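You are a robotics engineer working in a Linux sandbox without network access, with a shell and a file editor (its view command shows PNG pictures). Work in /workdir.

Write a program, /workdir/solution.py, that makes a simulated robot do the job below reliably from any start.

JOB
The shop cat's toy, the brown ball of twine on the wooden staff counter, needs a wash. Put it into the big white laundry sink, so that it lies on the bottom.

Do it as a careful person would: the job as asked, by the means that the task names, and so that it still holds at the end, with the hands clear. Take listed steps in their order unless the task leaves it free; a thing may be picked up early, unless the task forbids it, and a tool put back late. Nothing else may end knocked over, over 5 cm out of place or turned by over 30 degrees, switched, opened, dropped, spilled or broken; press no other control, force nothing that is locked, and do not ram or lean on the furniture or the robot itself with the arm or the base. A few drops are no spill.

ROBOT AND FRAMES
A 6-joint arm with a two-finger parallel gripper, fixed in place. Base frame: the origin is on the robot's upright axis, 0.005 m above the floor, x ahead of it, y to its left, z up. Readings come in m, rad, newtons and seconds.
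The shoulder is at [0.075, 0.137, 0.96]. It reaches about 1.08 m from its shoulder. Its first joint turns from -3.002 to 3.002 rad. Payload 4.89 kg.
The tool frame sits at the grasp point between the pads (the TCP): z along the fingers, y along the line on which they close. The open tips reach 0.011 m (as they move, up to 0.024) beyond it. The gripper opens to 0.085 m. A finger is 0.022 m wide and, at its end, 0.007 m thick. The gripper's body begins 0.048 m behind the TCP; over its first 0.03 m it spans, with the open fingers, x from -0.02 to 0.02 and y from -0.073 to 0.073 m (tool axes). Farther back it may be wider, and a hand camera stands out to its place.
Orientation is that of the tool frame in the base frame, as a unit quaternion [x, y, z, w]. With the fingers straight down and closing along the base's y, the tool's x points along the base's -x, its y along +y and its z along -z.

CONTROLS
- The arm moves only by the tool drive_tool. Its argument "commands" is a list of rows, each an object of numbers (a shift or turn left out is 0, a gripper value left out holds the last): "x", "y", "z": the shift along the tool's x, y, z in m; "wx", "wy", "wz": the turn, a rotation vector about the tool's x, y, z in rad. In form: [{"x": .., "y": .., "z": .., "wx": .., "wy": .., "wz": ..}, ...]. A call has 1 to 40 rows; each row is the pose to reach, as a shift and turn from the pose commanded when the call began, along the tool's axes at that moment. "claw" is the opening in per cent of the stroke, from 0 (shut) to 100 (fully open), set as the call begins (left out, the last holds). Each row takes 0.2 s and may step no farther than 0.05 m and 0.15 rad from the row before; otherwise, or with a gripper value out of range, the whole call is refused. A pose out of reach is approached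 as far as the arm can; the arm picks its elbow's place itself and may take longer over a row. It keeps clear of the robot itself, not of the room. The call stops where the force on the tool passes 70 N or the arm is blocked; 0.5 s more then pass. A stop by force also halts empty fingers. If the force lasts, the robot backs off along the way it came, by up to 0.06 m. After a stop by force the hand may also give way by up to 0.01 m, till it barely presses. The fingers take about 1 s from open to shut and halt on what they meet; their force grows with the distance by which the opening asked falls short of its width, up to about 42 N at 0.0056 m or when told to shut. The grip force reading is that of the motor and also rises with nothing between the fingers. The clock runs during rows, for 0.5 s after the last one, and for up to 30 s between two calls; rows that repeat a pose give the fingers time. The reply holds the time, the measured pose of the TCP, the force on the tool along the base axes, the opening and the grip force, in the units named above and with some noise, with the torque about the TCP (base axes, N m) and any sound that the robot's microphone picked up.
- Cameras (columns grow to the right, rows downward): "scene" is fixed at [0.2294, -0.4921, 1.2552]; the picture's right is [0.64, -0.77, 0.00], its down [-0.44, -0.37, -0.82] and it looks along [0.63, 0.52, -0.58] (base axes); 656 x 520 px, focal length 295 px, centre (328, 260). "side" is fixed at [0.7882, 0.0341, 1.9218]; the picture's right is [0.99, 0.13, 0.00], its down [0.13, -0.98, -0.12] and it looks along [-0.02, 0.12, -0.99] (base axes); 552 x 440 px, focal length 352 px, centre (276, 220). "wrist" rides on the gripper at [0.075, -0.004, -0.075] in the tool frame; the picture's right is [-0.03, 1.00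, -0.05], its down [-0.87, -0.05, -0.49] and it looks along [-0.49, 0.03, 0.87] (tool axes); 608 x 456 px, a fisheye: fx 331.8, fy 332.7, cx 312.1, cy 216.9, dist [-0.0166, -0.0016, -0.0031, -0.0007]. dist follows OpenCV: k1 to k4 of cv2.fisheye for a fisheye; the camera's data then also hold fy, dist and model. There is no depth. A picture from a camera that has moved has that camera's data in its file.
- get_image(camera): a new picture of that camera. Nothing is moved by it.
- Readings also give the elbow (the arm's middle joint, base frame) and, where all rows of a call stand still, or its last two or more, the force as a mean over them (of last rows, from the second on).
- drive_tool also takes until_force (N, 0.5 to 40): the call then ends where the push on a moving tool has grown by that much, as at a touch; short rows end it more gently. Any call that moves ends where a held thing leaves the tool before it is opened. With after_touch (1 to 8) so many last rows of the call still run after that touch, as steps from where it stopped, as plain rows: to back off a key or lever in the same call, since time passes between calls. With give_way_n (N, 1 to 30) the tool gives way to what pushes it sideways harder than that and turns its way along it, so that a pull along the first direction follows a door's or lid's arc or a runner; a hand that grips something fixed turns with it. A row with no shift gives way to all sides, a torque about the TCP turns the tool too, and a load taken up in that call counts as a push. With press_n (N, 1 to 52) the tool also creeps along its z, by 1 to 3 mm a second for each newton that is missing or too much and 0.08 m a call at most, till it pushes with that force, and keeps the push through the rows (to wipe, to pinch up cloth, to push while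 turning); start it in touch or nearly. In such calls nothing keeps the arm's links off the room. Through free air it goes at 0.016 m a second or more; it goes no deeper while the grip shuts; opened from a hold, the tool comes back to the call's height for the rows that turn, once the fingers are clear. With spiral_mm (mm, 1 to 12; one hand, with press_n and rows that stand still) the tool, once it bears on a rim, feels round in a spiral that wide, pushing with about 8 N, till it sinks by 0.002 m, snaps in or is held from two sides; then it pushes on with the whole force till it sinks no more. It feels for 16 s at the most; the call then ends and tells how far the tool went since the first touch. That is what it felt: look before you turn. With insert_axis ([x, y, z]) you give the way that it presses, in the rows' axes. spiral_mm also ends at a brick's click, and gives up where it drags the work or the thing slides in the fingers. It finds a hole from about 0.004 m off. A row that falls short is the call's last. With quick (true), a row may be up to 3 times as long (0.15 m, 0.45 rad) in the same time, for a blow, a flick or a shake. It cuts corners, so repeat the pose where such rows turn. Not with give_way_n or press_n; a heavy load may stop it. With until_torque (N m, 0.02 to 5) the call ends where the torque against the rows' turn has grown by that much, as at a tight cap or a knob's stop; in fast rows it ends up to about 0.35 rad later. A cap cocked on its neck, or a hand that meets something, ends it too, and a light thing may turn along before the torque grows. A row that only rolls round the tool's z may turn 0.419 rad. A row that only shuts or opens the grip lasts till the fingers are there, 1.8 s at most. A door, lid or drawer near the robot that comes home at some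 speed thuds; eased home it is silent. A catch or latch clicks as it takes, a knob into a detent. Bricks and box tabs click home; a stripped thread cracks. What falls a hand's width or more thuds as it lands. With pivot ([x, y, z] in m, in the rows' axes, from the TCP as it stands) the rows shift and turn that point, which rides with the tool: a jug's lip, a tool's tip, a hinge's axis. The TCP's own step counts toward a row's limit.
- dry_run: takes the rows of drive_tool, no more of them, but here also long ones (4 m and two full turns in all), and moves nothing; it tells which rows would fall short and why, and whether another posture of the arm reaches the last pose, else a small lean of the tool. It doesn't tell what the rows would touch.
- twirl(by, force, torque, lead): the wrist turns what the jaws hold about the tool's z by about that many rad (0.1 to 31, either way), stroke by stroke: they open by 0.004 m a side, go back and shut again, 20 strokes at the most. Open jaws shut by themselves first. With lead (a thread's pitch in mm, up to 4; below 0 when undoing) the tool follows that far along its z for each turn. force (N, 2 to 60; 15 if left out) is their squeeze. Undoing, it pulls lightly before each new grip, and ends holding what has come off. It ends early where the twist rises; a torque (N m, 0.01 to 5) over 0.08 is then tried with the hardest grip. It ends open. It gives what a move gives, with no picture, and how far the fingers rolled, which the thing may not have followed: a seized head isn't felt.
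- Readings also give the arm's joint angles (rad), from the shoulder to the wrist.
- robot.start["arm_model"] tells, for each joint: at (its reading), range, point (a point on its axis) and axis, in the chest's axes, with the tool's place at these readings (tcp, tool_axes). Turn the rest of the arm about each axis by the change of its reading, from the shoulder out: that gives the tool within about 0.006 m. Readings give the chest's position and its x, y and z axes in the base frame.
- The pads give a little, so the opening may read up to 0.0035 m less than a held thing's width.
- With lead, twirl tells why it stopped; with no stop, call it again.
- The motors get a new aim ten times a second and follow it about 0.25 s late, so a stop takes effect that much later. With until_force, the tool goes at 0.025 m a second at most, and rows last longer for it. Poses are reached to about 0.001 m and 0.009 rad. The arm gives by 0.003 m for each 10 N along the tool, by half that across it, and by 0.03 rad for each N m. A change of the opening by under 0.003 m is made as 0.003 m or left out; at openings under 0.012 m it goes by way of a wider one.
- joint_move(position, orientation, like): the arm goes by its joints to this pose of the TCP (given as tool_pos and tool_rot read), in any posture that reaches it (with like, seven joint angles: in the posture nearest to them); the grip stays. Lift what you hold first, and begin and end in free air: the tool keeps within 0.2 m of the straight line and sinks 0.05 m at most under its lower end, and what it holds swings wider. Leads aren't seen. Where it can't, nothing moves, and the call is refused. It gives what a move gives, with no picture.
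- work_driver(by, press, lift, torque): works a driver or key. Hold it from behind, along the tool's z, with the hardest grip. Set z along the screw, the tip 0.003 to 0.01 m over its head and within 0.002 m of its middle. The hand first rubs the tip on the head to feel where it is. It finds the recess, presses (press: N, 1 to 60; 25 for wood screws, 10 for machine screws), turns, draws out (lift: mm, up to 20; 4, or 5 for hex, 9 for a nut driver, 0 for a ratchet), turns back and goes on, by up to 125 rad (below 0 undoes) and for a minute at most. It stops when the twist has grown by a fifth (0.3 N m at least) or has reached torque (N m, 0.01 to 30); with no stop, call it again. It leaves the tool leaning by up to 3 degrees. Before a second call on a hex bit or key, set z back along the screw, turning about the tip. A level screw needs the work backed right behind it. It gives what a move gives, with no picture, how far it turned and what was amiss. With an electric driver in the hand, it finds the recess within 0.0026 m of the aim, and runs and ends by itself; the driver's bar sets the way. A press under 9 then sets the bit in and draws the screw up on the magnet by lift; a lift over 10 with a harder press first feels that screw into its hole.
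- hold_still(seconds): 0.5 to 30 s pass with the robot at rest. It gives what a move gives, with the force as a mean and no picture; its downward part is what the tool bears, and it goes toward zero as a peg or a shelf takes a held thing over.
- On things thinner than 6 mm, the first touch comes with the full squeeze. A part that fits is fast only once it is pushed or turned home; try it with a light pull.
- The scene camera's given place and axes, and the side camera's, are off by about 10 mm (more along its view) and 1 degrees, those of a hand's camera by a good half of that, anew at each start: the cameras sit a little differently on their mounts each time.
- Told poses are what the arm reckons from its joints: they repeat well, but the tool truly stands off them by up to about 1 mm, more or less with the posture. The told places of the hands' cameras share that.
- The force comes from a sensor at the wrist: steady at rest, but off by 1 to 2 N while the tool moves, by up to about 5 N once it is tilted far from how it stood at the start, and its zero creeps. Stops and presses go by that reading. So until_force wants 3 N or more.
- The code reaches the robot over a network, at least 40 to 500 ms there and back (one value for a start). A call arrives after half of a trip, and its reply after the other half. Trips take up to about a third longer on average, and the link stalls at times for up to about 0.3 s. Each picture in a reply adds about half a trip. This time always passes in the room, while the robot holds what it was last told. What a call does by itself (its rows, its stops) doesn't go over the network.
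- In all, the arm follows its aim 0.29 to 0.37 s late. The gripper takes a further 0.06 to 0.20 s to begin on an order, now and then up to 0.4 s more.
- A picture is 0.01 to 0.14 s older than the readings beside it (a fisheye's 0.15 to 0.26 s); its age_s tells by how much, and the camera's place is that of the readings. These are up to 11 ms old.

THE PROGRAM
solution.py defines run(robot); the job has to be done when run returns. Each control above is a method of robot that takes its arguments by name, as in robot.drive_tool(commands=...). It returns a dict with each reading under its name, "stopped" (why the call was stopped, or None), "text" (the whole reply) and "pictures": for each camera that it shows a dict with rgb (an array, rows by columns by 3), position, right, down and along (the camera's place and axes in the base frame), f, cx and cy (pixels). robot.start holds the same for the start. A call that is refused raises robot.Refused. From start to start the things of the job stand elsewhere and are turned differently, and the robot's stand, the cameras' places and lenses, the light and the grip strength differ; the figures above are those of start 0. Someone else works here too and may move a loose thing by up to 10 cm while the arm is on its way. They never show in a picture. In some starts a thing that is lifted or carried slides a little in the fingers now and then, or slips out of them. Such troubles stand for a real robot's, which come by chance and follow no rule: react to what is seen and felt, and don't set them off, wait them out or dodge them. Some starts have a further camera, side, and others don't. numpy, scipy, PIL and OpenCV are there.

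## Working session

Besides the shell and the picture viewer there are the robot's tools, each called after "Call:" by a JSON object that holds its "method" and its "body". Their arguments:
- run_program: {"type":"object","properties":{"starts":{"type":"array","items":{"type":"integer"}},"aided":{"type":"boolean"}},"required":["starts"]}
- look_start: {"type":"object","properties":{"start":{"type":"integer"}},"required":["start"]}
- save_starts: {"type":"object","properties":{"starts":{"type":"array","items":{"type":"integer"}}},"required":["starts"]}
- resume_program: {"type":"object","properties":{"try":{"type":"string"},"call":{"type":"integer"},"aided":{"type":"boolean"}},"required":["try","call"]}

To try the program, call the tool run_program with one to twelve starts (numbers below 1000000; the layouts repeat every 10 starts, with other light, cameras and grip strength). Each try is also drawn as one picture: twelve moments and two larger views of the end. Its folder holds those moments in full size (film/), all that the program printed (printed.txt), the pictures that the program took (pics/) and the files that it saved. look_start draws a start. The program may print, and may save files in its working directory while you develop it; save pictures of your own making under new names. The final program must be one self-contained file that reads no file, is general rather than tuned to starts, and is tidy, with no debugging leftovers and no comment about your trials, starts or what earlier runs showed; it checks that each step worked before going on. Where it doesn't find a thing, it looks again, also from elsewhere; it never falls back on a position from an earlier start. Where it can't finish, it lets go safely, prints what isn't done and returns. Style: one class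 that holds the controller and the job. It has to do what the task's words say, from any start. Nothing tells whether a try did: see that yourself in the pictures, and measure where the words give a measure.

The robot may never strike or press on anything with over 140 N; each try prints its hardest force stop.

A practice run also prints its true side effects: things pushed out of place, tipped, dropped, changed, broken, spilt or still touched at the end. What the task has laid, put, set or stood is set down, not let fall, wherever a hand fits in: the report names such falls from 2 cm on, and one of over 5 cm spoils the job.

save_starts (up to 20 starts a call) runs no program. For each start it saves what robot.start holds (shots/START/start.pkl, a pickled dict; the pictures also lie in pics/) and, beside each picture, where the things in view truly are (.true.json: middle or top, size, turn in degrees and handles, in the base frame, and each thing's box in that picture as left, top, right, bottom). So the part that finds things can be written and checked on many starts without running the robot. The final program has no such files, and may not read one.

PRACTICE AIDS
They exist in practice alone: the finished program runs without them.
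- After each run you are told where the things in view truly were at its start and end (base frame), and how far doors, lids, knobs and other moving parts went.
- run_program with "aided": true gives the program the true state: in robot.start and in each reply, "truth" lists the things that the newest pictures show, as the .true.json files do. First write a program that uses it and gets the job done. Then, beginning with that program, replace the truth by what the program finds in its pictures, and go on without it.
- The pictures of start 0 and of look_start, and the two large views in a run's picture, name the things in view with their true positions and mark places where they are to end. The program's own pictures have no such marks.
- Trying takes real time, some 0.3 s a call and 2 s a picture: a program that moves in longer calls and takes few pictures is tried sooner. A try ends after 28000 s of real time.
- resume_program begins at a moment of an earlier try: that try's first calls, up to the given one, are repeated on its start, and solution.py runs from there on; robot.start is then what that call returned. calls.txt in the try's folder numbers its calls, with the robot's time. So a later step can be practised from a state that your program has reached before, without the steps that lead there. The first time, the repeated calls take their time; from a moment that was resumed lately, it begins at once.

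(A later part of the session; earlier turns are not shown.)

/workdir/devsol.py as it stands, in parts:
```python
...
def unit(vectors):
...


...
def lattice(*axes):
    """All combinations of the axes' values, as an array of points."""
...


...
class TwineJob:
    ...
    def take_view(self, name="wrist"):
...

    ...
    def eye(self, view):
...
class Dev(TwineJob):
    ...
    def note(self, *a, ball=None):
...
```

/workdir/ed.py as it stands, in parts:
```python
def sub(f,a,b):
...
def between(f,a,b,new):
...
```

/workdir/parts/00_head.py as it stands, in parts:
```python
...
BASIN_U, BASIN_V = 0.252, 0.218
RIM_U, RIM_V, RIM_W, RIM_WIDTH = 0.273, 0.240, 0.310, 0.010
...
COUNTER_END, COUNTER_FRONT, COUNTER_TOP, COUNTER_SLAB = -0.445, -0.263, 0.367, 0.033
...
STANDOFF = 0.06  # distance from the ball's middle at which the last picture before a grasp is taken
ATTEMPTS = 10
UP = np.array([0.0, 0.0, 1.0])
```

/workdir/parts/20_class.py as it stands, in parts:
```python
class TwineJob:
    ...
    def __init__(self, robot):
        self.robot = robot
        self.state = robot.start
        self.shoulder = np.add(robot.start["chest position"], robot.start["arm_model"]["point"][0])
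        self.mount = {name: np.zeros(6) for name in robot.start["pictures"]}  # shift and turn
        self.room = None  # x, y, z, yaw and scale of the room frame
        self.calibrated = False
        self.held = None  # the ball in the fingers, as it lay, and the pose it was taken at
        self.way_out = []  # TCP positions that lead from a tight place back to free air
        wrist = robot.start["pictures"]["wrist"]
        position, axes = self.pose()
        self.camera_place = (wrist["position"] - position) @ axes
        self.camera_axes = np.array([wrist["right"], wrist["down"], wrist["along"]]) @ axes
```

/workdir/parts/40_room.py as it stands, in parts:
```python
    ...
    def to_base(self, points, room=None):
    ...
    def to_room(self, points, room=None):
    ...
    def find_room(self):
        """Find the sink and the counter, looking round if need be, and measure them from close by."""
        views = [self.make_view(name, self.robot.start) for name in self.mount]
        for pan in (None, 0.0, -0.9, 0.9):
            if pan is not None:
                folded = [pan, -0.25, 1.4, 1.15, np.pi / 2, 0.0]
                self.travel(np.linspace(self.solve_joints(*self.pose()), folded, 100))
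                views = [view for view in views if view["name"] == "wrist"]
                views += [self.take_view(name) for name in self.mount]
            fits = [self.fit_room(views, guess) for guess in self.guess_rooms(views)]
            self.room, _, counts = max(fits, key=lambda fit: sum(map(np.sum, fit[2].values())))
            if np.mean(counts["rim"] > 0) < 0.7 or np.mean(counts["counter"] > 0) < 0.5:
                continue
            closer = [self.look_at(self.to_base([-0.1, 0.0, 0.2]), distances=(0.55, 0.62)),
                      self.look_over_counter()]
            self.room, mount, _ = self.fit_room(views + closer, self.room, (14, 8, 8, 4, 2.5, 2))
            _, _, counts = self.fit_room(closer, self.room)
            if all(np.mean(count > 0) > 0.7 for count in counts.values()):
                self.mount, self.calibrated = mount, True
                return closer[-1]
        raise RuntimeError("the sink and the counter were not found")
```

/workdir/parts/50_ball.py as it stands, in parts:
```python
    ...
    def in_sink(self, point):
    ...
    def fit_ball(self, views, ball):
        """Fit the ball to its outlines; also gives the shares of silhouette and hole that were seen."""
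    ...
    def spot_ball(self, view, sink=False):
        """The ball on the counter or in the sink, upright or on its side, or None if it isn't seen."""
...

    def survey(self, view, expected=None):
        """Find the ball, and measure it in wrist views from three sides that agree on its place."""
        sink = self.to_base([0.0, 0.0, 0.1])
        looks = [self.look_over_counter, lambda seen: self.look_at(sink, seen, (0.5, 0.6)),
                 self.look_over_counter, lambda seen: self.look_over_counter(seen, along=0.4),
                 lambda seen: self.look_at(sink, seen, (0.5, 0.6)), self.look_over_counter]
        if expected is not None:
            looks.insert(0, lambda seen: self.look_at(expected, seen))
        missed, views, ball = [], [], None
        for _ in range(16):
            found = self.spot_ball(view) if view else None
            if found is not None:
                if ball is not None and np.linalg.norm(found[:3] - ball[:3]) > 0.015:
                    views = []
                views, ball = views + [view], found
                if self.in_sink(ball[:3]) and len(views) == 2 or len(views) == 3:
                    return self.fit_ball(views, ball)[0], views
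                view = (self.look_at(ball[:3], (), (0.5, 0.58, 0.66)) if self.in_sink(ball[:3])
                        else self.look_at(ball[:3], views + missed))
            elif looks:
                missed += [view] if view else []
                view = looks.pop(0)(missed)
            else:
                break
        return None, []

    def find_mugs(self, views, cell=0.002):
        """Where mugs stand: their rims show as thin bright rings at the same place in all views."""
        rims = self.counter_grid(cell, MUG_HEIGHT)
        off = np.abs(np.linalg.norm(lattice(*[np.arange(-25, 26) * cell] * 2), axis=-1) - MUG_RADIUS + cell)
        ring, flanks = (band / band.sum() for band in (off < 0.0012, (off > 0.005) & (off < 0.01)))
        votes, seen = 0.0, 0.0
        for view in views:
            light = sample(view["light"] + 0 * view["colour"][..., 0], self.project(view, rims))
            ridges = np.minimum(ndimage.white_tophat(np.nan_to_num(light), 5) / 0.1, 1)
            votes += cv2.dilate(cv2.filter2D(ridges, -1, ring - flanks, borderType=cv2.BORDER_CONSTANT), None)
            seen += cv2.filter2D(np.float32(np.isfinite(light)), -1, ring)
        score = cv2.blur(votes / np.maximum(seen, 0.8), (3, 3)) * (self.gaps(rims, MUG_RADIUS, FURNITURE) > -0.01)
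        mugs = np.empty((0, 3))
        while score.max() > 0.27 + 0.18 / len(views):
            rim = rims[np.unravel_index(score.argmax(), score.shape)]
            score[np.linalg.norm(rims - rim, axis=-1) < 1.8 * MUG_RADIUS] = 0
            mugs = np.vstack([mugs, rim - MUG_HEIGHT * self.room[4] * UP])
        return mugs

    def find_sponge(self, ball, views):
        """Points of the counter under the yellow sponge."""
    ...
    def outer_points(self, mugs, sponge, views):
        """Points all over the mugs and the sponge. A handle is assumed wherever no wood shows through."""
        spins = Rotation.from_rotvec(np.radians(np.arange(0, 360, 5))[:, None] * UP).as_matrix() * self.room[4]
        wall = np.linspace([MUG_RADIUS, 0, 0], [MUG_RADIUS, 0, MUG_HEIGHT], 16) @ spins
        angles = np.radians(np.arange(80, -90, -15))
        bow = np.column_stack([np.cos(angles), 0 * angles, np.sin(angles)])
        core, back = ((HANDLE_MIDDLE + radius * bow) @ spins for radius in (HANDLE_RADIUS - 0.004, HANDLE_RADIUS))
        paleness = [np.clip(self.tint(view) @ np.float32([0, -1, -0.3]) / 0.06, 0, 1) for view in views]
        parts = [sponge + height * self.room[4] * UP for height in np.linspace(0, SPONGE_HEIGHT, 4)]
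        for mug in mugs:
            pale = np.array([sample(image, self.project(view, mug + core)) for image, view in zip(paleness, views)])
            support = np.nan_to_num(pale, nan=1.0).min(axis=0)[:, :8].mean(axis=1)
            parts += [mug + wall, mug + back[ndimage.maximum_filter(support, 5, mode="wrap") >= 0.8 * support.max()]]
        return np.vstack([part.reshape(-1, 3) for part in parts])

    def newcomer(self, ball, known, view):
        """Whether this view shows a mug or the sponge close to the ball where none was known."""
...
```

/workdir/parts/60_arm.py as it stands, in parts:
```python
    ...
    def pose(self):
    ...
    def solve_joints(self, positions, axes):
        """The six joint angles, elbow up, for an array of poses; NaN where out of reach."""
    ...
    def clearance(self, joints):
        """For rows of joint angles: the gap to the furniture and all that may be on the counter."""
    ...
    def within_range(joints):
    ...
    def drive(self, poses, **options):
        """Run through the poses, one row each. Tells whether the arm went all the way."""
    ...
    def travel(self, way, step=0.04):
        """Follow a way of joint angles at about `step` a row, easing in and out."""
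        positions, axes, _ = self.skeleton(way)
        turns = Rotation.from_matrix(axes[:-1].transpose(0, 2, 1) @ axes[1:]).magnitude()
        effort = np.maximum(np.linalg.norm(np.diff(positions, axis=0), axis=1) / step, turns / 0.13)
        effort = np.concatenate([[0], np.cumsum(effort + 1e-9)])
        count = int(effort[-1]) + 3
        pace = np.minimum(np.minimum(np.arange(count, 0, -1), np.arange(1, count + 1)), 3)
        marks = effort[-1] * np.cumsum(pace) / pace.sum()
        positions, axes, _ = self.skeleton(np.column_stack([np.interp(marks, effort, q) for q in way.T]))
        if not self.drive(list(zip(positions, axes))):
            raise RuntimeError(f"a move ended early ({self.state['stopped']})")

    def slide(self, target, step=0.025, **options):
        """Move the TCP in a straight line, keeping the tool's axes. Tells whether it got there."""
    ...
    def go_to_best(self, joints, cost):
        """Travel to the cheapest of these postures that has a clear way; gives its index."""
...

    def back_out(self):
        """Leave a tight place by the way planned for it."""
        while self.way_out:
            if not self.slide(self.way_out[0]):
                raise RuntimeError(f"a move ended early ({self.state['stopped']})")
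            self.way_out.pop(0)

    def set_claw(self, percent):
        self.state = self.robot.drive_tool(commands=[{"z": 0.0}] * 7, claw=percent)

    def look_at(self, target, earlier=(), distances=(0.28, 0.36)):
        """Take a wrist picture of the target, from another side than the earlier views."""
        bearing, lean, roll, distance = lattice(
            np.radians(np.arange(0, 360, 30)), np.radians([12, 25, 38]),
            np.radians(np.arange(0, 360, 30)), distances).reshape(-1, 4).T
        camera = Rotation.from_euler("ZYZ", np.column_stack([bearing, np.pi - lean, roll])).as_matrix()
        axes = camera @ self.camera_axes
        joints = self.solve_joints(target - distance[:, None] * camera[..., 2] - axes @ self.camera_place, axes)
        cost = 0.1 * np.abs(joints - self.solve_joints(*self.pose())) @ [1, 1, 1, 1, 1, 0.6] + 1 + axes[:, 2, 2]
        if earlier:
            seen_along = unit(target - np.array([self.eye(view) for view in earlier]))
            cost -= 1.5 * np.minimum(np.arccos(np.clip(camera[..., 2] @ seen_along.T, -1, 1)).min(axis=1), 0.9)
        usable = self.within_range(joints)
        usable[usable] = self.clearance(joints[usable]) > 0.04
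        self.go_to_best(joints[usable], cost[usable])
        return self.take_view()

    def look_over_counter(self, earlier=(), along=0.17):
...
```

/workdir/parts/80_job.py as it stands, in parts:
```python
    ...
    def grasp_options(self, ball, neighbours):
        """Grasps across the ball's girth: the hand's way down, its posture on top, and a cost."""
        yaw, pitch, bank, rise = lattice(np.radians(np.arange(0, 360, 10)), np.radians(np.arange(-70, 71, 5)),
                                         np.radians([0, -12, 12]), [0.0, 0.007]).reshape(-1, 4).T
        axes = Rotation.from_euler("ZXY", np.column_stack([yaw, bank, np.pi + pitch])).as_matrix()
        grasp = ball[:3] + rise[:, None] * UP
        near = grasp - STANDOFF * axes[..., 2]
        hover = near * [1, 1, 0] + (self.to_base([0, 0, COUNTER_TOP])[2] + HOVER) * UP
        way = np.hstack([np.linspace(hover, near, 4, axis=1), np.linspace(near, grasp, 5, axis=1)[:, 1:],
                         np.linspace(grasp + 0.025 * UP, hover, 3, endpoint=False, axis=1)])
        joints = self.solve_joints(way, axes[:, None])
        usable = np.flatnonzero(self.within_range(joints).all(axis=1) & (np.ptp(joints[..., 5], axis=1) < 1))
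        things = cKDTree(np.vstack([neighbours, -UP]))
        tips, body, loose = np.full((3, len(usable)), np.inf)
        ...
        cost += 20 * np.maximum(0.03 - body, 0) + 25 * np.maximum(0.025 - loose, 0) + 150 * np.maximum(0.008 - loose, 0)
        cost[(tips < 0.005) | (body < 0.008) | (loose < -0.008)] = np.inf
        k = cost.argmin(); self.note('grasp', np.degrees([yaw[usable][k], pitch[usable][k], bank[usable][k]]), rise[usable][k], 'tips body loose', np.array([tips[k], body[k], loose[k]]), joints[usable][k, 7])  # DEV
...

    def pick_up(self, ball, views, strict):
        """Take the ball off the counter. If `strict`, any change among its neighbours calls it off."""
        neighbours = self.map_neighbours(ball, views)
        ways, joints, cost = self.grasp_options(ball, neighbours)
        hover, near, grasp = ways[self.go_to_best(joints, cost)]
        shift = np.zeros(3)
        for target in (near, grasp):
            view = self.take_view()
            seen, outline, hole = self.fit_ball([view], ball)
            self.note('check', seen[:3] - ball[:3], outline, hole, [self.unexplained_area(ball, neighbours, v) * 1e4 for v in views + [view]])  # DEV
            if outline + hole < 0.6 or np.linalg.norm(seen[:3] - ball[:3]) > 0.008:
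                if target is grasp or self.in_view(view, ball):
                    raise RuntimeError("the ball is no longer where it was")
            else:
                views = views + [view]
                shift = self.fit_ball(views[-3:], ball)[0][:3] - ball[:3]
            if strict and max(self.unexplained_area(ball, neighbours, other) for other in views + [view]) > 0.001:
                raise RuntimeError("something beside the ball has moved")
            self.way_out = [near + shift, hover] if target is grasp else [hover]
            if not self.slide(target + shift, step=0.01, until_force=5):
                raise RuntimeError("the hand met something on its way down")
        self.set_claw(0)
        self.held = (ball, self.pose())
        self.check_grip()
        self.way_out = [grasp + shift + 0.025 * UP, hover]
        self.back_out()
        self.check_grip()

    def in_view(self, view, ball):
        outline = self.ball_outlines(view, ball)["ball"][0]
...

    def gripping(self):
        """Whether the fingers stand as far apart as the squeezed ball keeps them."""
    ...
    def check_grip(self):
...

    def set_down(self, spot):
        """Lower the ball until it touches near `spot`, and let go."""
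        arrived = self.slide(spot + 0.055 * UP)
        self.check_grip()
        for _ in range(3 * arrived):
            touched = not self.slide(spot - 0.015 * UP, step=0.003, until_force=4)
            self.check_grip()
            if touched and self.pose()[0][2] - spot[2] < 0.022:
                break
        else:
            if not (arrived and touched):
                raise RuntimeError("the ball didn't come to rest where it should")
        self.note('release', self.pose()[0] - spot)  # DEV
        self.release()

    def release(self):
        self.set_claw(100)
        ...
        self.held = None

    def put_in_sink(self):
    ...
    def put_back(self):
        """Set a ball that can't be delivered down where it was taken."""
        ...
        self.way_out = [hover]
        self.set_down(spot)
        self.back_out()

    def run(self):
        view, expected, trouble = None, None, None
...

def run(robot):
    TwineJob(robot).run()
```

View /workdir/v/m.png

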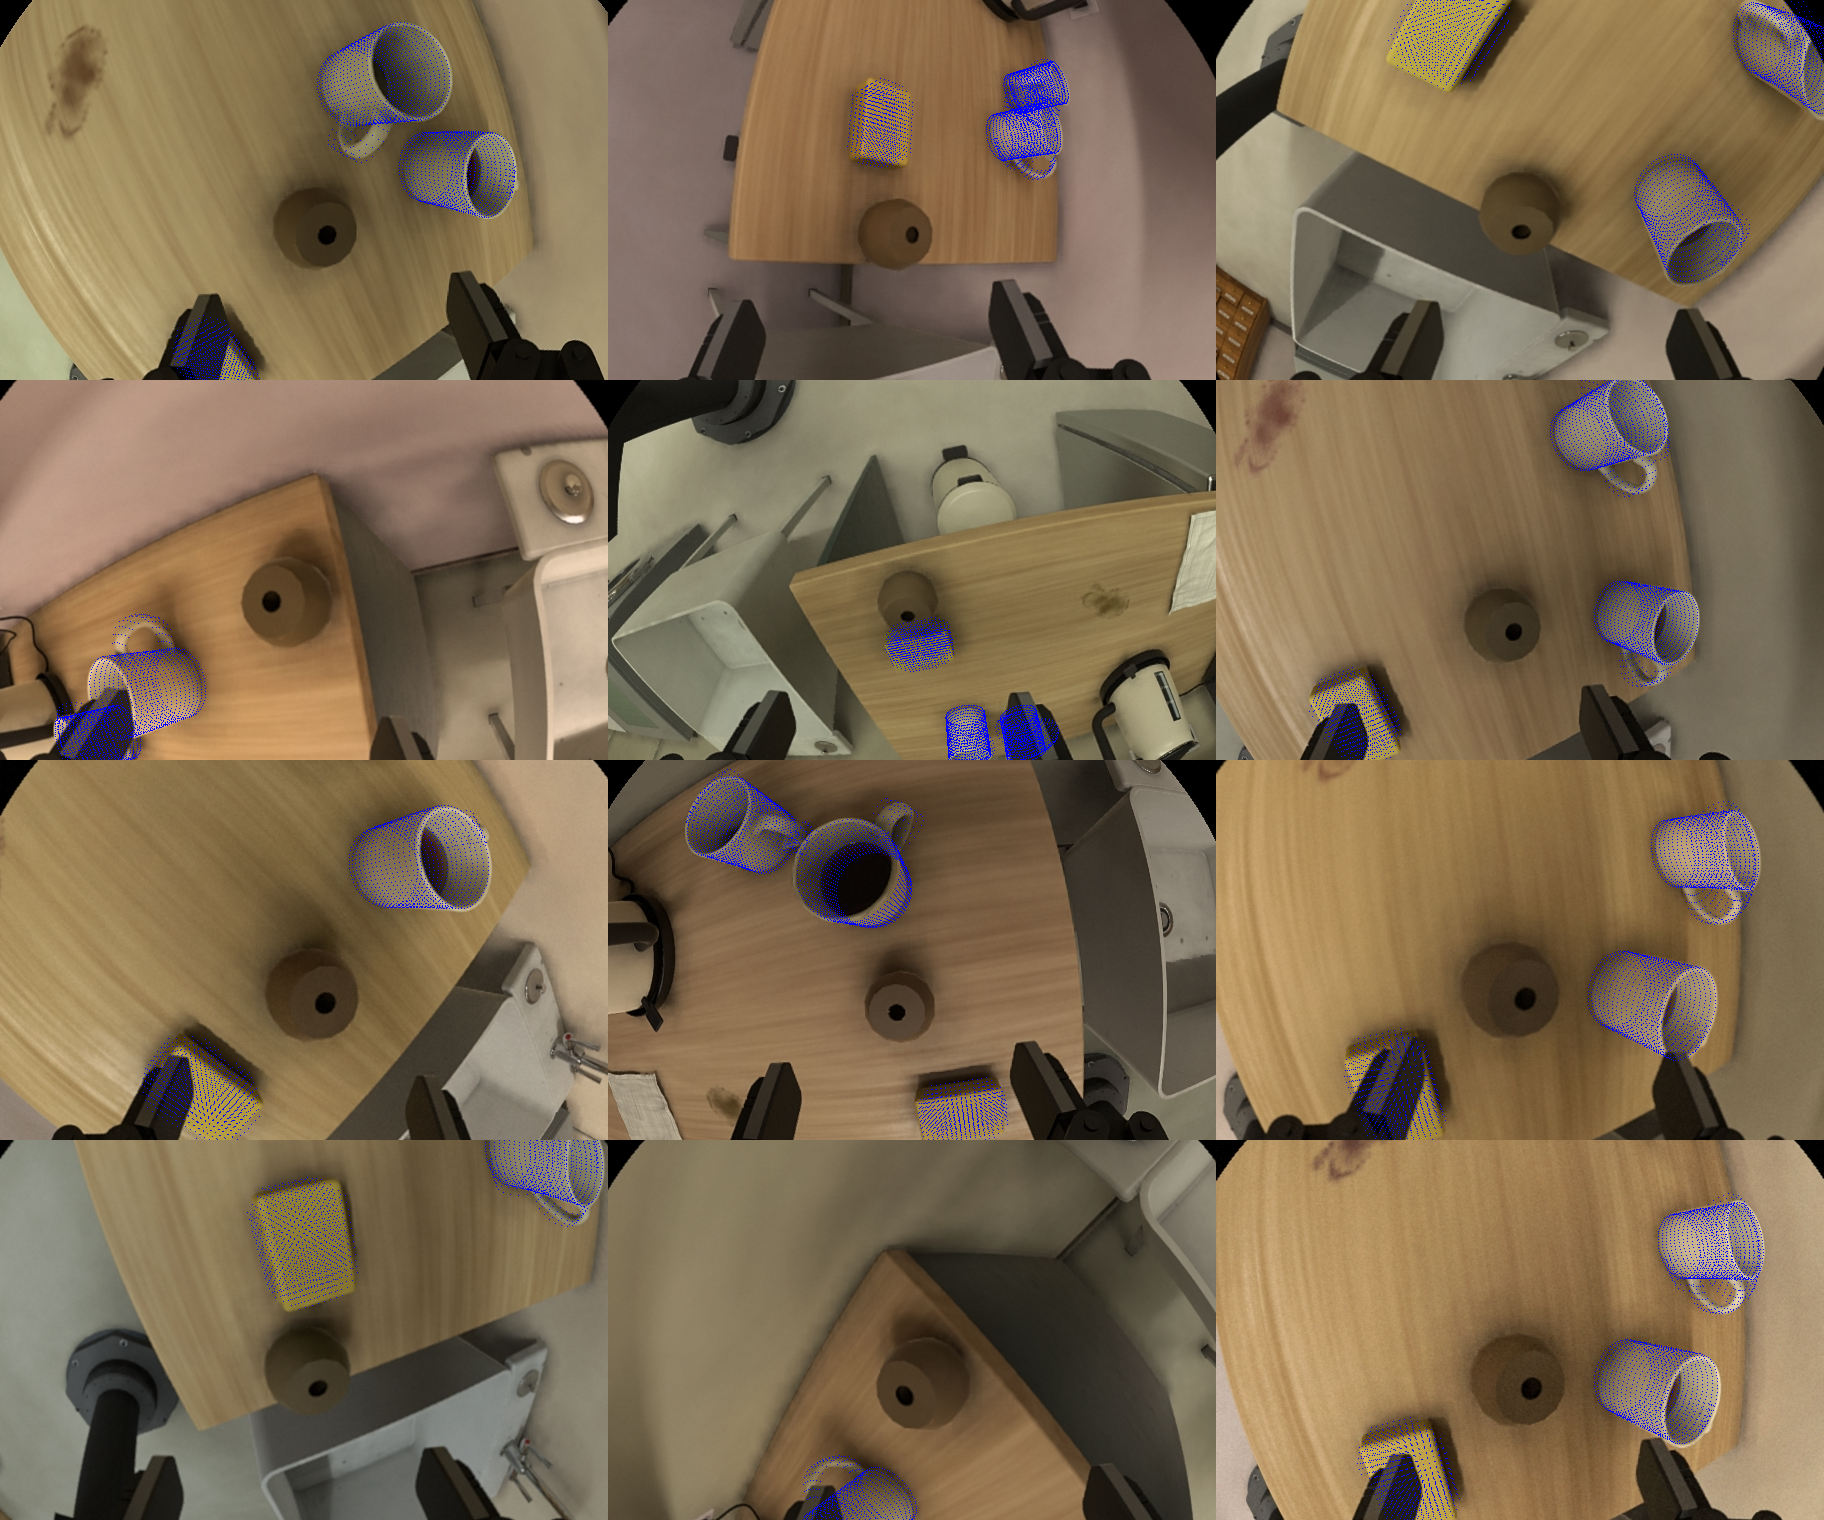

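```bash
cd /workdir && python - <<'E'
from ed import *
sub('50_ball.py','>= 0.8 * support.max()','>= 0.6 * support.max()')
between('50_ball.py','    def survey','    def find_mugs','''    def survey(self, sink):
        """Search the sink or the counter for the ball; gives it with the views that agree on it, or None."""
        spots = [[0.0, 0.0, 0.1] if sink else [COUNTER_END - along, 0.02, COUNTER_TOP]
                 for along in (0.17, 0.17, 0.4, 0.17)]
        view, views, missed, ball = self.take_view(), [], [], None
        for _ in range(12):
            found = self.spot_ball(view, sink)
            if found is not None:
                if views and (np.linalg.norm(found[:3] - ball[:3]) > 0.015 or found[6] != ball[6]):
                    views = []
                views, ball = views + [view], found
                if len(views) >= (2 if sink else 3):
                    ball, outline, hole = self.fit_ball(views, ball)
                    self.note('joint', outline, hole)  # DEV
                    if outline + 0.3 * hole > 0.75:
                        return ball, views
                view = self.look_at(ball[:3], SINK_LOOK if sink else CLOSE_LOOK, views + missed[1:])
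            elif spots:
                missed.append(view)
                view = self.look_at(self.to_base(spots.pop(0)), SINK_LOOK if sink else COUNTER_LOOK, views + missed[1:])
            else:
                break
        return None

''')
between('60_arm.py','    def look_at',None,'''    def look_at(self, target, distances, earlier=()):
        """Take a wrist picture of the target, from another side than the earlier views."""
        bearing, lean, roll, distance = lattice(
            np.radians(np.arange(0, 360, 30)), np.radians([12, 25, 38]),
            np.radians(np.arange(0, 360, 30)), distances).reshape(-1, 4).T
        camera = Rotation.from_euler("ZYZ", np.column_stack([bearing, np.pi - lean, roll])).as_matrix()
        eyes, axes = target - distance[:, None] * camera[..., 2], camera @ self.camera_axes
        joints = self.solve_joints(eyes - axes @ self.camera_place, axes)
        cost = 0.1 * np.abs(joints - self.solve_joints(*self.pose())) @ [1, 1, 1, 1, 1, 0.6] + 1 + axes[:, 2, 2]
        if earlier:
            seen_along = unit(target - np.array([self.eye(view) for view in earlier]))
            cost -= 1.5 * np.minimum(np.arccos(np.clip(camera[..., 2] @ seen_along.T, -1, 1)).min(axis=1), 0.9)
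        if self.in_sink(target):  # from outside the opening, the walls would hide part of the bottom
            cost += 20 * np.maximum(np.abs(self.to_room(eyes)[:, :2]) - [BASIN_U, BASIN_V], 0).sum(axis=1)
        usable = self.within_range(joints)
        usable[usable] = self.clearance(joints[usable]) > 0.04
        self.go_to_best(joints[usable], cost[usable])
        return self.take_view()
''')
sub('60_arm.py','''    def back_out(self):
        """Leave a tight place by the way planned for it."""
        while self.way_out:
            if not self.slide(self.way_out[0]):
                raise RuntimeError(f"a move ended early ({self.state['stopped']})")
            self.way_out.pop(0)
''','''    def back_out(self):
        """Leave a tight place by the way planned for it."""
        while self.way_out:
            self.check_arrival(self.slide(self.way_out[0]))
            self.way_out.pop(0)

    def check_arrival(self, arrived):
        if not arrived:
            raise RuntimeError(f"a move ended early ({self.state['stopped'] or 'out of reach'})")
''')
sub('60_arm.py','''        if not self.drive(list(zip(positions, axes))):
            raise RuntimeError(f"a move ended early ({self.state['stopped']})")
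''','''        self.check_arrival(self.drive(list(zip(positions, axes))))
''')
sub('40_room.py','''            closer = [self.look_at(self.to_base([-0.1, 0.0, 0.2]), distances=(0.55, 0.62)),
                      self.look_over_counter()]
''','''            closer = [self.look_at(self.to_base([-0.1, 0.0, 0.2]), SINK_LOOK),
                      self.look_at(self.to_base([COUNTER_END - 0.17, 0.02, COUNTER_TOP]), COUNTER_LOOK)]
''')
sub('40_room.py','                return closer[-1]\n','                return\n')
sub('00_head.py','ATTEMPTS = 10\n','''SINK_LOOK, COUNTER_LOOK, CLOSE_LOOK = (0.55, 0.62), (0.42, 0.48), (0.28, 0.36)  # the camera's distances
ATTEMPTS = 10
''')
sub('20_class.py','''        self.way_out = []''','''        self.bumps = []  # closing directions with which the hand met something on its way down
        self.way_out = []''')
sub('80_job.py','''        cost[(tips < 0.005)''','''        cost += sum(np.abs(axes[usable, :, 1] @ closing) > 0.9 for closing in self.bumps)
        cost[(tips < 0.005)''')
between('80_job.py','    def pick_up','    def in_view','''    def pick_up(self, ball, views, strict):
        """Take the ball off the counter. If `strict`, any change among its neighbours calls it off."""
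        mugs, sponge = self.find_mugs(views), self.find_sponge(ball, views)
        ways, joints, cost = self.grasp_options(ball, self.outer_points(mugs, sponge, views))
        hover, near, grasp = ways[self.go_to_best(joints, cost)]
        shift = np.zeros(3)
        for target in (near, grasp):
            view = self.take_view()
            seen, outline, hole = self.fit_ball([view], ball)
            self.note('check', seen[:3] - ball[:3], outline, hole, len(mugs), len(sponge))  # DEV
            if outline + hole > 0.6 and np.linalg.norm(seen[:3] - ball[:3]) < 0.008:
                views = views + [view]
                shift = self.fit_ball(views[-3:], ball)[0][:3] - ball[:3]
            elif target is grasp or self.in_view(view, ball):
                raise RuntimeError("the ball is no longer where it was")
            if strict and self.newcomer(ball, np.vstack([mugs, sponge]), view):
                raise RuntimeError("something beside the ball has moved")
            self.way_out = [near + shift, hover] if target is grasp else [hover]
            if not self.slide(target + shift, step=0.01, until_force=5):
                self.bumps.append(self.pose()[1][:, 1])
                raise RuntimeError("the hand met something on its way down")
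        self.set_claw(0)
        self.held = (ball, self.pose())
        self.check_grip()
        self.way_out = [grasp + shift + 0.025 * UP, hover]
        self.back_out()
        self.check_grip()

''')
sub('80_job.py','cKDTree(np.vstack([neighbours, -UP]))','cKDTree(neighbours)')
between('80_job.py','    def set_down','    def release','''    def set_down(self, spot):
        """Lower the ball until it touches the ground near `spot`, and let go."""
        self.check_arrival(self.slide(spot + 0.055 * UP))
        for _ in range(3):  # a touch well above the spot counts only if it repeats
            self.check_grip()
            if self.slide(spot - 0.025 * UP, step=0.003, until_force=4):
                raise RuntimeError("there was nothing to set the ball down on")
            if self.pose()[0][2] - spot[2] < 0.012:
                break
        self.note('release', self.pose()[0] - spot)  # DEV
        self.release()

''')
between('80_job.py','    def run(self)','\n\ndef run(robot)','''    def find_ball(self):
        """Search the sink and the counter, beginning with the one that the hand is over."""
        over_sink = self.to_room(self.pose()[0])[0] > -RIM_U
        found = self.survey(over_sink) or self.survey(not over_sink)
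        if not found:
            raise LookupError("the ball is seen neither on the counter nor in the sink")
        return found

    def attempt(self, strict):
        """Take the job up where it stands. Tells whether the ball was seen on the sink's bottom."""
        if self.held and not self.gripping():
            self.release()
        self.back_out()
        if not self.calibrated:
            self.find_room()
        if not self.held:
            ball, views = self.find_ball()
            self.note('ball', ball, ball=ball)  # DEV
            if self.in_sink(ball[:3]):
                return True
            self.pick_up(ball, views, strict)
        self.put_in_sink()
        return self.in_sink(self.find_ball()[0][:3])

    def run(self):
        failures = (RuntimeError, self.robot.Refused)
        trouble = "it is still on the counter"
        for number in range(ATTEMPTS):
            try:
                if self.attempt(strict=number < ATTEMPTS // 2):
                    print("Done: the ball of twine lies on the bottom of the sink.")
                    return
            except LookupError as error:
                trouble = error
                break
            except failures as error:
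                trouble = error
                print(f"A step failed: {error}.")
        try:
            if self.gripping():
                self.put_back()
            self.back_out()
        except failures as error:
            print(f"The hand couldn't be freed: {error}.")
        print(f"Not done: the ball of twine wasn't brought to the bottom of the sink; {trouble}.")
''')
sub('80_job.py','''        self.set_down(spot)
        self.back_out()
''','''        self.set_down(spot)
''')
E
python -c "
from scipy.spatial import cKDTree;import numpy as np
t=cKDTree(np.empty((0,3)));print(t.query(np.ones((2,2,3)),distance_upper_bound=.1),t.query(np.ones((0,3))))"
sh build.sh; python -c "import solution"
```

```text
(array([[inf, inf],
       [inf, inf]]), array([[0, 0],
       [0, 0]])) (array([], dtype=float64), array([], dtype=int64))
```

Call:
{"method": "run_program", "body": {"starts": [20,21,22,23,24,25,26,27,28,29,30,37], "aided": true}}

```text
start 20: the program ran to its end; ended at 88 s after 34 calls; force stops 0; side effects: none; picture: runs/006_start20/film.png
truly, at the start (base frame, m): ball of twine middle [0.829, 0.52, 0.891], turned -55.0 degrees; laundry tub inside top [0.768, -0.121, 0.515], turned -94.0 degrees; sponge middle [0.686, 0.452, 0.879]
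truly, at the end (base frame, m): ball of twine middle [0.713, -0.022, 0.541], turned 151.0 degrees; laundry tub inside top [0.768, -0.121, 0.515], turned -94.0 degrees; tap spout middle [0.98, -0.134, 1.063], turned to 0.0 degrees (shut 0.0, open 60.0); tumble dryer water tank middle [0.559, -0.64, 0.721], slid to 0.0 (shut 0.0, open 0.189)
truly, parts that move: tap spout turns from 0 (shut) to 60 (open) degrees: 0 at the start, 0 to 0 on the way, 0 at the end; kettle switch turns from 0 (shut) to 14 (open) degrees: 0 at the start, 0 to 0 on the way, 0 at the end; kettle lid turns from 0 (shut) to 82 (open) degrees: -0 at the start, -0 to -0 on the way, -0 at the end; hot tap turns from 0 (shut) to 85 (open) degrees: 0 at the start, 0 to 0 on the way, 0 at the end; cold tap turns from 0 (shut) to 85 (open) degrees: -0 at the start, -0 to -0 on the way, -0 at the end; tumble dryer water tank slides from 0 (shut) to 189 (open) mm: 0 at the start, 0 to 0 on the way, 0 at the end
Done: the ball of twine lies on the bottom of the sink.

start 21: the program ran to its end; ended at 90 s after 39 calls; force stops 0; side effects: none; picture: runs/006_start21/film.png
truly, at the start (base frame, m): ball of twine middle [0.528, 0.929, 1.011], turned -1.0 degrees; laundry tub inside top [0.614, 0.409, 0.586], turned -93.0 degrees
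truly, at the end (base frame, m): ball of twine middle [0.615, 0.506, 0.616], turned -29.0 degrees; laundry tub inside top [0.614, 0.409, 0.586], turned -93.0 degrees; tap spout middle [0.853, 0.395, 1.205], turned to 0.0 degrees (shut 0.0, open 60.0); hot tap middle [0.939, 0.458, 0.992], turned to 0.0 degrees (shut 0.0, open 85.0); plug middle [0.936, 0.621, 0.931], turned -54.0 degrees; cold tap middle [0.932, 0.322, 0.992], turned to -0.0 degrees (shut 0.0, open 85.0)
truly, parts that move: tap spout turns from 0 (shut) to 60 (open) degrees: 0 at the start, 0 to 0 on the way, 0 at the end; hot tap turns from 0 (shut) to 85 (open) degrees: 0 at the start, 0 to 0 on the way, 0 at the end; cold tap turns from 0 (shut) to 85 (open) degrees: -0 at the start, -0 to -0 on the way, -0 at the end
Done: the ball of twine lies on the bottom of the sink.

start 22: the program ran to its end; ended at 88 s after 34 calls; force stops 0; side effects: none; picture: runs/006_start22/film.png
truly, at the start (base frame, m): ball of twine middle [0.747, 0.39, 0.895], turned 65.0 degrees; laundry tub inside top [0.717, -0.069, 0.521], turned -93.0 degrees
truly, at the end (base frame, m): ball of twine middle [0.694, 0.028, 0.546], turned -50.0 degrees; laundry tub inside top [0.717, -0.069, 0.521], turned -93.0 degrees; tap spout middle [0.928, -0.079, 1.068], turned to 0.0 degrees (shut 0.0, open 60.0); cold tap middle [0.999, -0.142, 0.88], turned to -0.0 degrees (shut 0.0, open 85.0); tumble dryer water tank middle [0.516, -0.589, 0.727], slid to 0.0 (shut 0.0, open 0.189)
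truly, parts that move: tap spout turns from 0 (shut) to 60 (open) degrees: 0 at the start, 0 to 0 on the way, 0 at the end; hot tap turns from 0 (shut) to 85 (open) degrees: 0 at the start, 0 to 0 on the way, 0 at the end; kettle switch turns from 0 (shut) to 14 (open) degrees: 0 at the start, 0 to 0 on the way, 0 at the end; cold tap turns from 0 (shut) to 85 (open) degrees: -0 at the start, -0 to -0 on the way, -0 at the end; tumble dryer water tank slides from 0 (shut) to 189 (open) mm: 0 at the start, 0 to 0 on the way, 0 at the end
Done: the ball of twine lies on the bottom of the sink.

start 23: the program crashed; ended at 58 s after 29 calls; force stops 0; side effects: none; picture: runs/006_start23/film.png
truly, at the start (base frame, m): ball of twine middle [0.976, -0.481, 0.972], turned -161.0 degrees; laundry tub inside top [0.436, -0.635, 0.565], turned -138.0 degrees
truly, at the end (base frame, m): ball of twine middle [1.027, -0.525, 0.972], turned -166.0 degrees; laundry tub inside top [0.436, -0.635, 0.565], turned -138.0 degrees; mug middle [1.067, -0.343, 0.995], turned -68.0 degrees; plug middle [0.802, -0.717, 0.898], turned 171.0 degrees; tap spout middle [0.591, -0.806, 1.162], turned to 0.0 degrees (shut 0.0, open 60.0); hot tap middle [0.693, -0.821, 0.957], turned to 0.0 degrees (shut 0.0, open 85.0); sponge middle [0.807, -0.125, 0.961]; mug middle [1.102, -0.19, 0.995], turned -170.0 degrees
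truly, parts that move: tap spout turns from 0 (shut) to 60 (open) degrees: 0 at the start, 0 to 0 on the way, 0 at the end; hot tap turns from 0 (shut) to 85 (open) degrees: 0 at the start, 0 to 0 on the way, 0 at the end
A step failed: the ball is no longer where it was.
Traceback (most recent call last):
  File "solution.py", line 937, in run
    try: job.run()
         ~~~~~~~^^
  File "solution.py", line 891, in run
    if self.attempt(strict=number < ATTEMPTS // 2):
       ~~~~~~~~~~~~^^^^^^^^^^^^^^^^^^^^^^^^^^^^^^^
  File "solution.py", line 882, in attempt
    self.pick_up(ball, views, strict)
    ~~~~~~~~~~~~^^^^^^^^^^^^^^^^^^^^^
  File "solution.py", line 767, in pick_up
    ways, joints, cost = self.grasp_options(ball, self.outer_points(mugs, sponge, views))
                         ~~~~~~~~~~~~~~~~~~^^^^^^^^^^^^^^^^^^^^^^^^^^^^^^^^^^^^^^^^^^^^^^
  File "solution.py", line 761, in grasp_options
    k = cost.argmin(); self.note('grasp', np.degrees([yaw[usable][k], pitch[usable][k], bank[usable][k]]), rise[usable][k], 'tips body loose', np.array([tips[k], body[k], loose[k]]), joints[usable][k, 7])  # DEV
ValueError: attempt to get argmin of an empty sequence

start 24: the program ran to its end; ended at 77 s after 34 calls; force stops 0; side effects: none; picture: runs/006_start24/film.png
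truly, at the start (base frame, m): ball of twine middle [0.726, 0.042, 0.88], turned -47.0 degrees; laundry tub inside top [0.478, -0.506, 0.509], turned -134.0 degrees; tap spout middle [0.628, -0.651, 1.049], turned to 0.0 degrees (shut 0.0, open 60.0)
truly, at the end (base frame, m): ball of twine middle [0.576, -0.406, 0.535], turned 21.0 degrees; laundry tub inside top [0.478, -0.506, 0.509], turned -134.0 degrees; tap spout middle [0.628, -0.651, 1.049], turned to 0.0 degrees (shut 0.0, open 60.0); cold tap middle [0.639, -0.744, 0.864], turned to -0.0 degrees (shut 0.0, open 85.0); hot tap middle [0.721, -0.659, 0.864], turned to 0.0 degrees (shut 0.0, open 85.0)
truly, parts that move: tap spout turns from 0 (shut) to 60 (open) degrees: 0 at the start, 0 to 0 on the way, 0 at the end; kettle switch turns from 0 (shut) to 14 (open) degrees: 0 at the start, 0 to 0 on the way, 0 at the end; hot tap turns from 0 (shut) to 85 (open) degrees: 0 at the start, 0 to 0 on the way, 0 at the end; cold tap turns from 0 (shut) to 85 (open) degrees: -0 at the start, -0 to -0 on the way, -0 at the end
Done: the ball of twine lies on the bottom of the sink.

start 25: the program ran to its end; ended at 87 s after 34 calls; force stops 0; side effects: none; picture: runs/006_start25/film.png
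truly, at the start (base frame, m): ball of twine middle [0.986, -0.054, 0.878], turned -39.0 degrees; laundry tub inside top [0.568, -0.477, 0.509], turned -131.0 degrees; sponge middle [0.846, 0.017, 0.866]
truly, at the end (base frame, m): ball of twine middle [0.564, -0.351, 0.535], turned 172.0 degrees; laundry tub inside top [0.568, -0.477, 0.509], turned -131.0 degrees; tap spout middle [0.724, -0.614, 1.047], turned to 0.0 degrees (shut 0.0, open 60.0); cold tap middle [0.74, -0.706, 0.862], turned to -0.0 degrees (shut 0.0, open 85.0)
truly, parts that move: tap spout turns from 0 (shut) to 60 (open) degrees: 0 at the start, 0 to 0 on the way, 0 at the end; kettle switch turns from 0 (shut) to 14 (open) degrees: 0 at the start, 0 to 0 on the way, 0 at the end; kettle lid turns from 0 (shut) to 82 (open) degrees: -0 at the start, -0 to -0 on the way, -0 at the end; hot tap turns from 0 (shut) to 85 (open) degrees: 0 at the start, 0 to 0 on the way, 0 at the end; cold tap turns from 0 (shut) to 85 (open) degrees: -0 at the start, -0 to -0 on the way, -0 at the end; tumble dryer water tank slides from 0 (shut) to 185 (open) mm: 0 at the start, 0 to 0 on the way, 0 at the end
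Done: the ball of twine lies on the bottom of the sink.

start 26: the program ran to its end; ended at 86 s after 34 calls; force stops 0; side effects: none; picture: runs/006_start26/film.png
truly, at the start (base frame, m): ball of twine middle [0.926, -0.164, 1.01], turned 179.0 degrees; laundry tub inside top [0.499, -0.625, 0.587], turned -133.0 degrees
truly, at the end (base frame, m): ball of twine middle [0.564, -0.463, 0.616], turned -25.0 degrees; laundry tub inside top [0.499, -0.625, 0.587], turned -133.0 degrees; tap spout middle [0.673, -0.788, 1.205], turned to 0.0 degrees (shut 0.0, open 60.0)
truly, parts that move: tap spout turns from 0 (shut) to 60 (open) degrees: 0 at the start, 0 to 0 on the way, 0 at the end; kettle switch turns from 0 (shut) to 14 (open) degrees: 0 at the start, 0 to 0 on the way, 0 at the end; kettle lid turns from 0 (shut) to 82 (open) degrees: -0 at the start, -0 to -0 on the way, -0 at the end; hot tap turns from 0 (shut) to 85 (open) degrees: 0 at the start, 0 to 0 on the way, 0 at the end; cold tap turns from 0 (shut) to 85 (open) degrees: -0 at the start, -0 to -0 on the way, -0 at the end
Done: the ball of twine lies on the bottom of the sink.

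start 27: the program ran to its end; ended at 108 s after 52 calls; force stops 0; side effects: none; picture: runs/006_start27/film.png
truly, at the start (base frame, m): ball of twine middle [0.955, -0.19, 0.915], turned 57.0 degrees; laundry tub inside top [0.479, -0.589, 0.531], turned -140.0 degrees
truly, at the end (base frame, m): ball of twine middle [0.44, -0.468, 0.556], turned -124.0 degrees; laundry tub inside top [0.479, -0.589, 0.531], turned -140.0 degrees; tap spout middle [0.619, -0.755, 1.094], turned to 0.0 degrees (shut 0.0, open 60.0)
truly, parts that move: tap spout turns from 0 (shut) to 60 (open) degrees: 0 at the start, 0 to 0 on the way, 0 at the end; kettle switch turns from 0 (shut) to 14 (open) degrees: 0 at the start, 0 to 0 on the way, 0 at the end; kettle lid turns from 0 (shut) to 82 (open) degrees: -0 at the start, -0 to -0 on the way, -0 at the end; hot tap turns from 0 (shut) to 85 (open) degrees: 0 at the start, 0 to 0 on the way, 0 at the end; cold tap turns from 0 (shut) to 85 (open) degrees: -0 at the start, -0 to -0 on the way, -0 at the end
A step failed: the ball is no longer where it was.
Done: the ball of twine lies on the bottom of the sink.

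start 28: the program ran to its end; ended at 77 s after 34 calls; force stops 0; side effects: none; picture: runs/006_start28/film.png
truly, at the start (base frame, m): ball of twine middle [0.962, -0.164, 1.01], turned 43.0 degrees; laundry tub inside top [0.441, -0.65, 0.584], turned -139.0 degrees
truly, at the end (base frame, m): ball of twine middle [0.519, -0.494, 0.614], turned -168.0 degrees; laundry tub inside top [0.441, -0.65, 0.584], turned -139.0 degrees; tap spout middle [0.599, -0.831, 1.205], turned to 0.0 degrees (shut 0.0, open 60.0); cold tap middle [0.602, -0.939, 0.992], turned to -0.0 degrees (shut 0.0, open 85.0)
truly, parts that move: tap spout turns from 0 (shut) to 60 (open) degrees: 0 at the start, 0 to 0 on the way, 0 at the end; kettle lid turns from 0 (shut) to 82 (open) degrees: -0 at the start, -0 to -0 on the way, -0 at the end; kettle switch turns from 0 (shut) to 14 (open) degrees: 0 at the start, 0 to 0 on the way, 0 at the end; hot tap turns from 0 (shut) to 85 (open) degrees: 0 at the start, 0 to 0 on the way, 0 at the end; cold tap turns from 0 (shut) to 85 (open) degrees: -0 at the start, -0 to -0 on the way, -0 at the end
Done: the ball of twine lies on the bottom of the sink.

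start 29: the program ran to its end; ended at 82 s after 34 calls; force stops 0; side effects: none; picture: runs/006_start29/film.png
truly, at the start (base frame, m): ball of twine middle [0.731, -0.044, 0.916], turned 66.0 degrees; laundry tub inside top [0.51, -0.498, 0.531], turned -133.0 degrees
truly, at the end (base frame, m): ball of twine middle [0.606, -0.39, 0.557], turned -137.0 degrees; laundry tub inside top [0.51, -0.498, 0.531], turned -133.0 degrees; tap spout middle [0.67, -0.645, 1.094], turned to 0.0 degrees (shut 0.0, open 60.0); cold tap middle [0.684, -0.742, 0.9], turned to -0.0 degrees (shut 0.0, open 85.0); hot tap middle [0.767, -0.651, 0.9], turned to 0.0 degrees (shut 0.0, open 85.0)
truly, parts that move: tap spout turns from 0 (shut) to 60 (open) degrees: 0 at the start, 0 to 0 on the way, 0 at the end; kettle switch turns from 0 (shut) to 14 (open) degrees: 0 at the start, 0 to 0 on the way, 0 at the end; hot tap turns from 0 (shut) to 85 (open) degrees: 0 at the start, 0 to 0 on the way, 0 at the end; cold tap turns from 0 (shut) to 85 (open) degrees: -0 at the start, -0 to -0 on the way, -0 at the end
Done: the ball of twine lies on the bottom of the sink.

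start 30: the program ran to its end; ended at 88 s after 34 calls; force stops 0; side effects: none; picture: runs/006_start30/film.png
truly, at the start (base frame, m): ball of twine middle [0.829, 0.52, 0.891], turned -55.0 degrees; laundry tub inside top [0.768, -0.121, 0.515], turned -94.0 degrees; sponge middle [0.686, 0.452, 0.879]
truly, at the end (base frame, m): ball of twine middle [0.715, -0.026, 0.541], turned 157.0 degrees; laundry tub inside top [0.768, -0.121, 0.515], turned -94.0 degrees; tumble dryer water tank middle [0.559, -0.64, 0.721], slid to 0.0 (shut 0.0, open 0.189); tap spout middle [0.98, -0.134, 1.063], turned to 0.0 degrees (shut 0.0, open 60.0); cold tap middle [1.05, -0.199, 0.875], turned to -0.0 degrees (shut 0.0, open 85.0)
truly, parts that move: tap spout turns from 0 (shut) to 60 (open) degrees: 0 at the start, 0 to 0 on the way, 0 at the end; kettle switch turns from 0 (shut) to 14 (open) degrees: 0 at the start, 0 to 0 on the way, 0 at the end; kettle lid turns from 0 (shut) to 82 (open) degrees: -0 at the start, -0 to -0 on the way, -0 at the end; hot tap turns from 0 (shut) to 85 (open) degrees: -0 at the start, -0 to -0 on the way, -0 at the end; cold tap turns from 0 (shut) to 85 (open) degrees: -0 at the start, -0 to -0 on the way, -0 at the end; tumble dryer water tank slides from 0 (shut) to 189 (open) mm: 0 at the start, 0 to 0 on the way, 0 at the end
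Done: the ball of twine lies on the bottom of the sink.

start 37: the program ran to its end; ended at 110 s after 49 calls; force stops 0; side effects: none; picture: runs/006_start37/film.png
truly, at the start (base frame, m): ball of twine middle [0.955, -0.19, 0.915], turned 57.0 degrees; laundry tub inside top [0.479, -0.589, 0.531], turned -140.0 degrees
truly, at the end (base frame, m): ball of twine middle [0.535, -0.502, 0.556], turned -39.0 degrees; laundry tub inside top [0.479, -0.589, 0.531], turned -140.0 degrees; tap spout middle [0.619, -0.755, 1.094], turned to 0.0 degrees (shut 0.0, open 60.0); cold tap middle [0.621, -0.853, 0.9], turned to -0.0 degrees (shut 0.0, open 85.0); hot tap middle [0.715, -0.773, 0.9], turned to 0.0 degrees (shut 0.0, open 85.0); tumble dryer water tank middle [-0.054, -0.802, 0.743], slid to 0.0 (shut 0.0, open 0.194)
truly, parts that move: tap spout turns from 0 (shut) to 60 (open) degrees: 0 at the start, 0 to 0 on the way, 0 at the end; kettle switch turns from 0 (shut) to 14 (open) degrees: 0 at the start, 0 to 0 on the way, 0 at the end; kettle lid turns from 0 (shut) to 82 (open) degrees: -0 at the start, -0 to -0 on the way, -0 at the end; hot tap turns from 0 (shut) to 85 (open) degrees: 0 at the start, 0 to 0 on the way, 0 at the end; cold tap turns from 0 (shut) to 85 (open) degrees: -0 at the start, -0 to -0 on the way, -0 at the end; tumble dryer water tank slides from 0 (shut) to 194 (open) mm: 0 at the start, 0 to 0 on the way, 0 at the end
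A step failed: the ball is no longer where it was.
Done: the ball of twine lies on the bottom of the sink.
```

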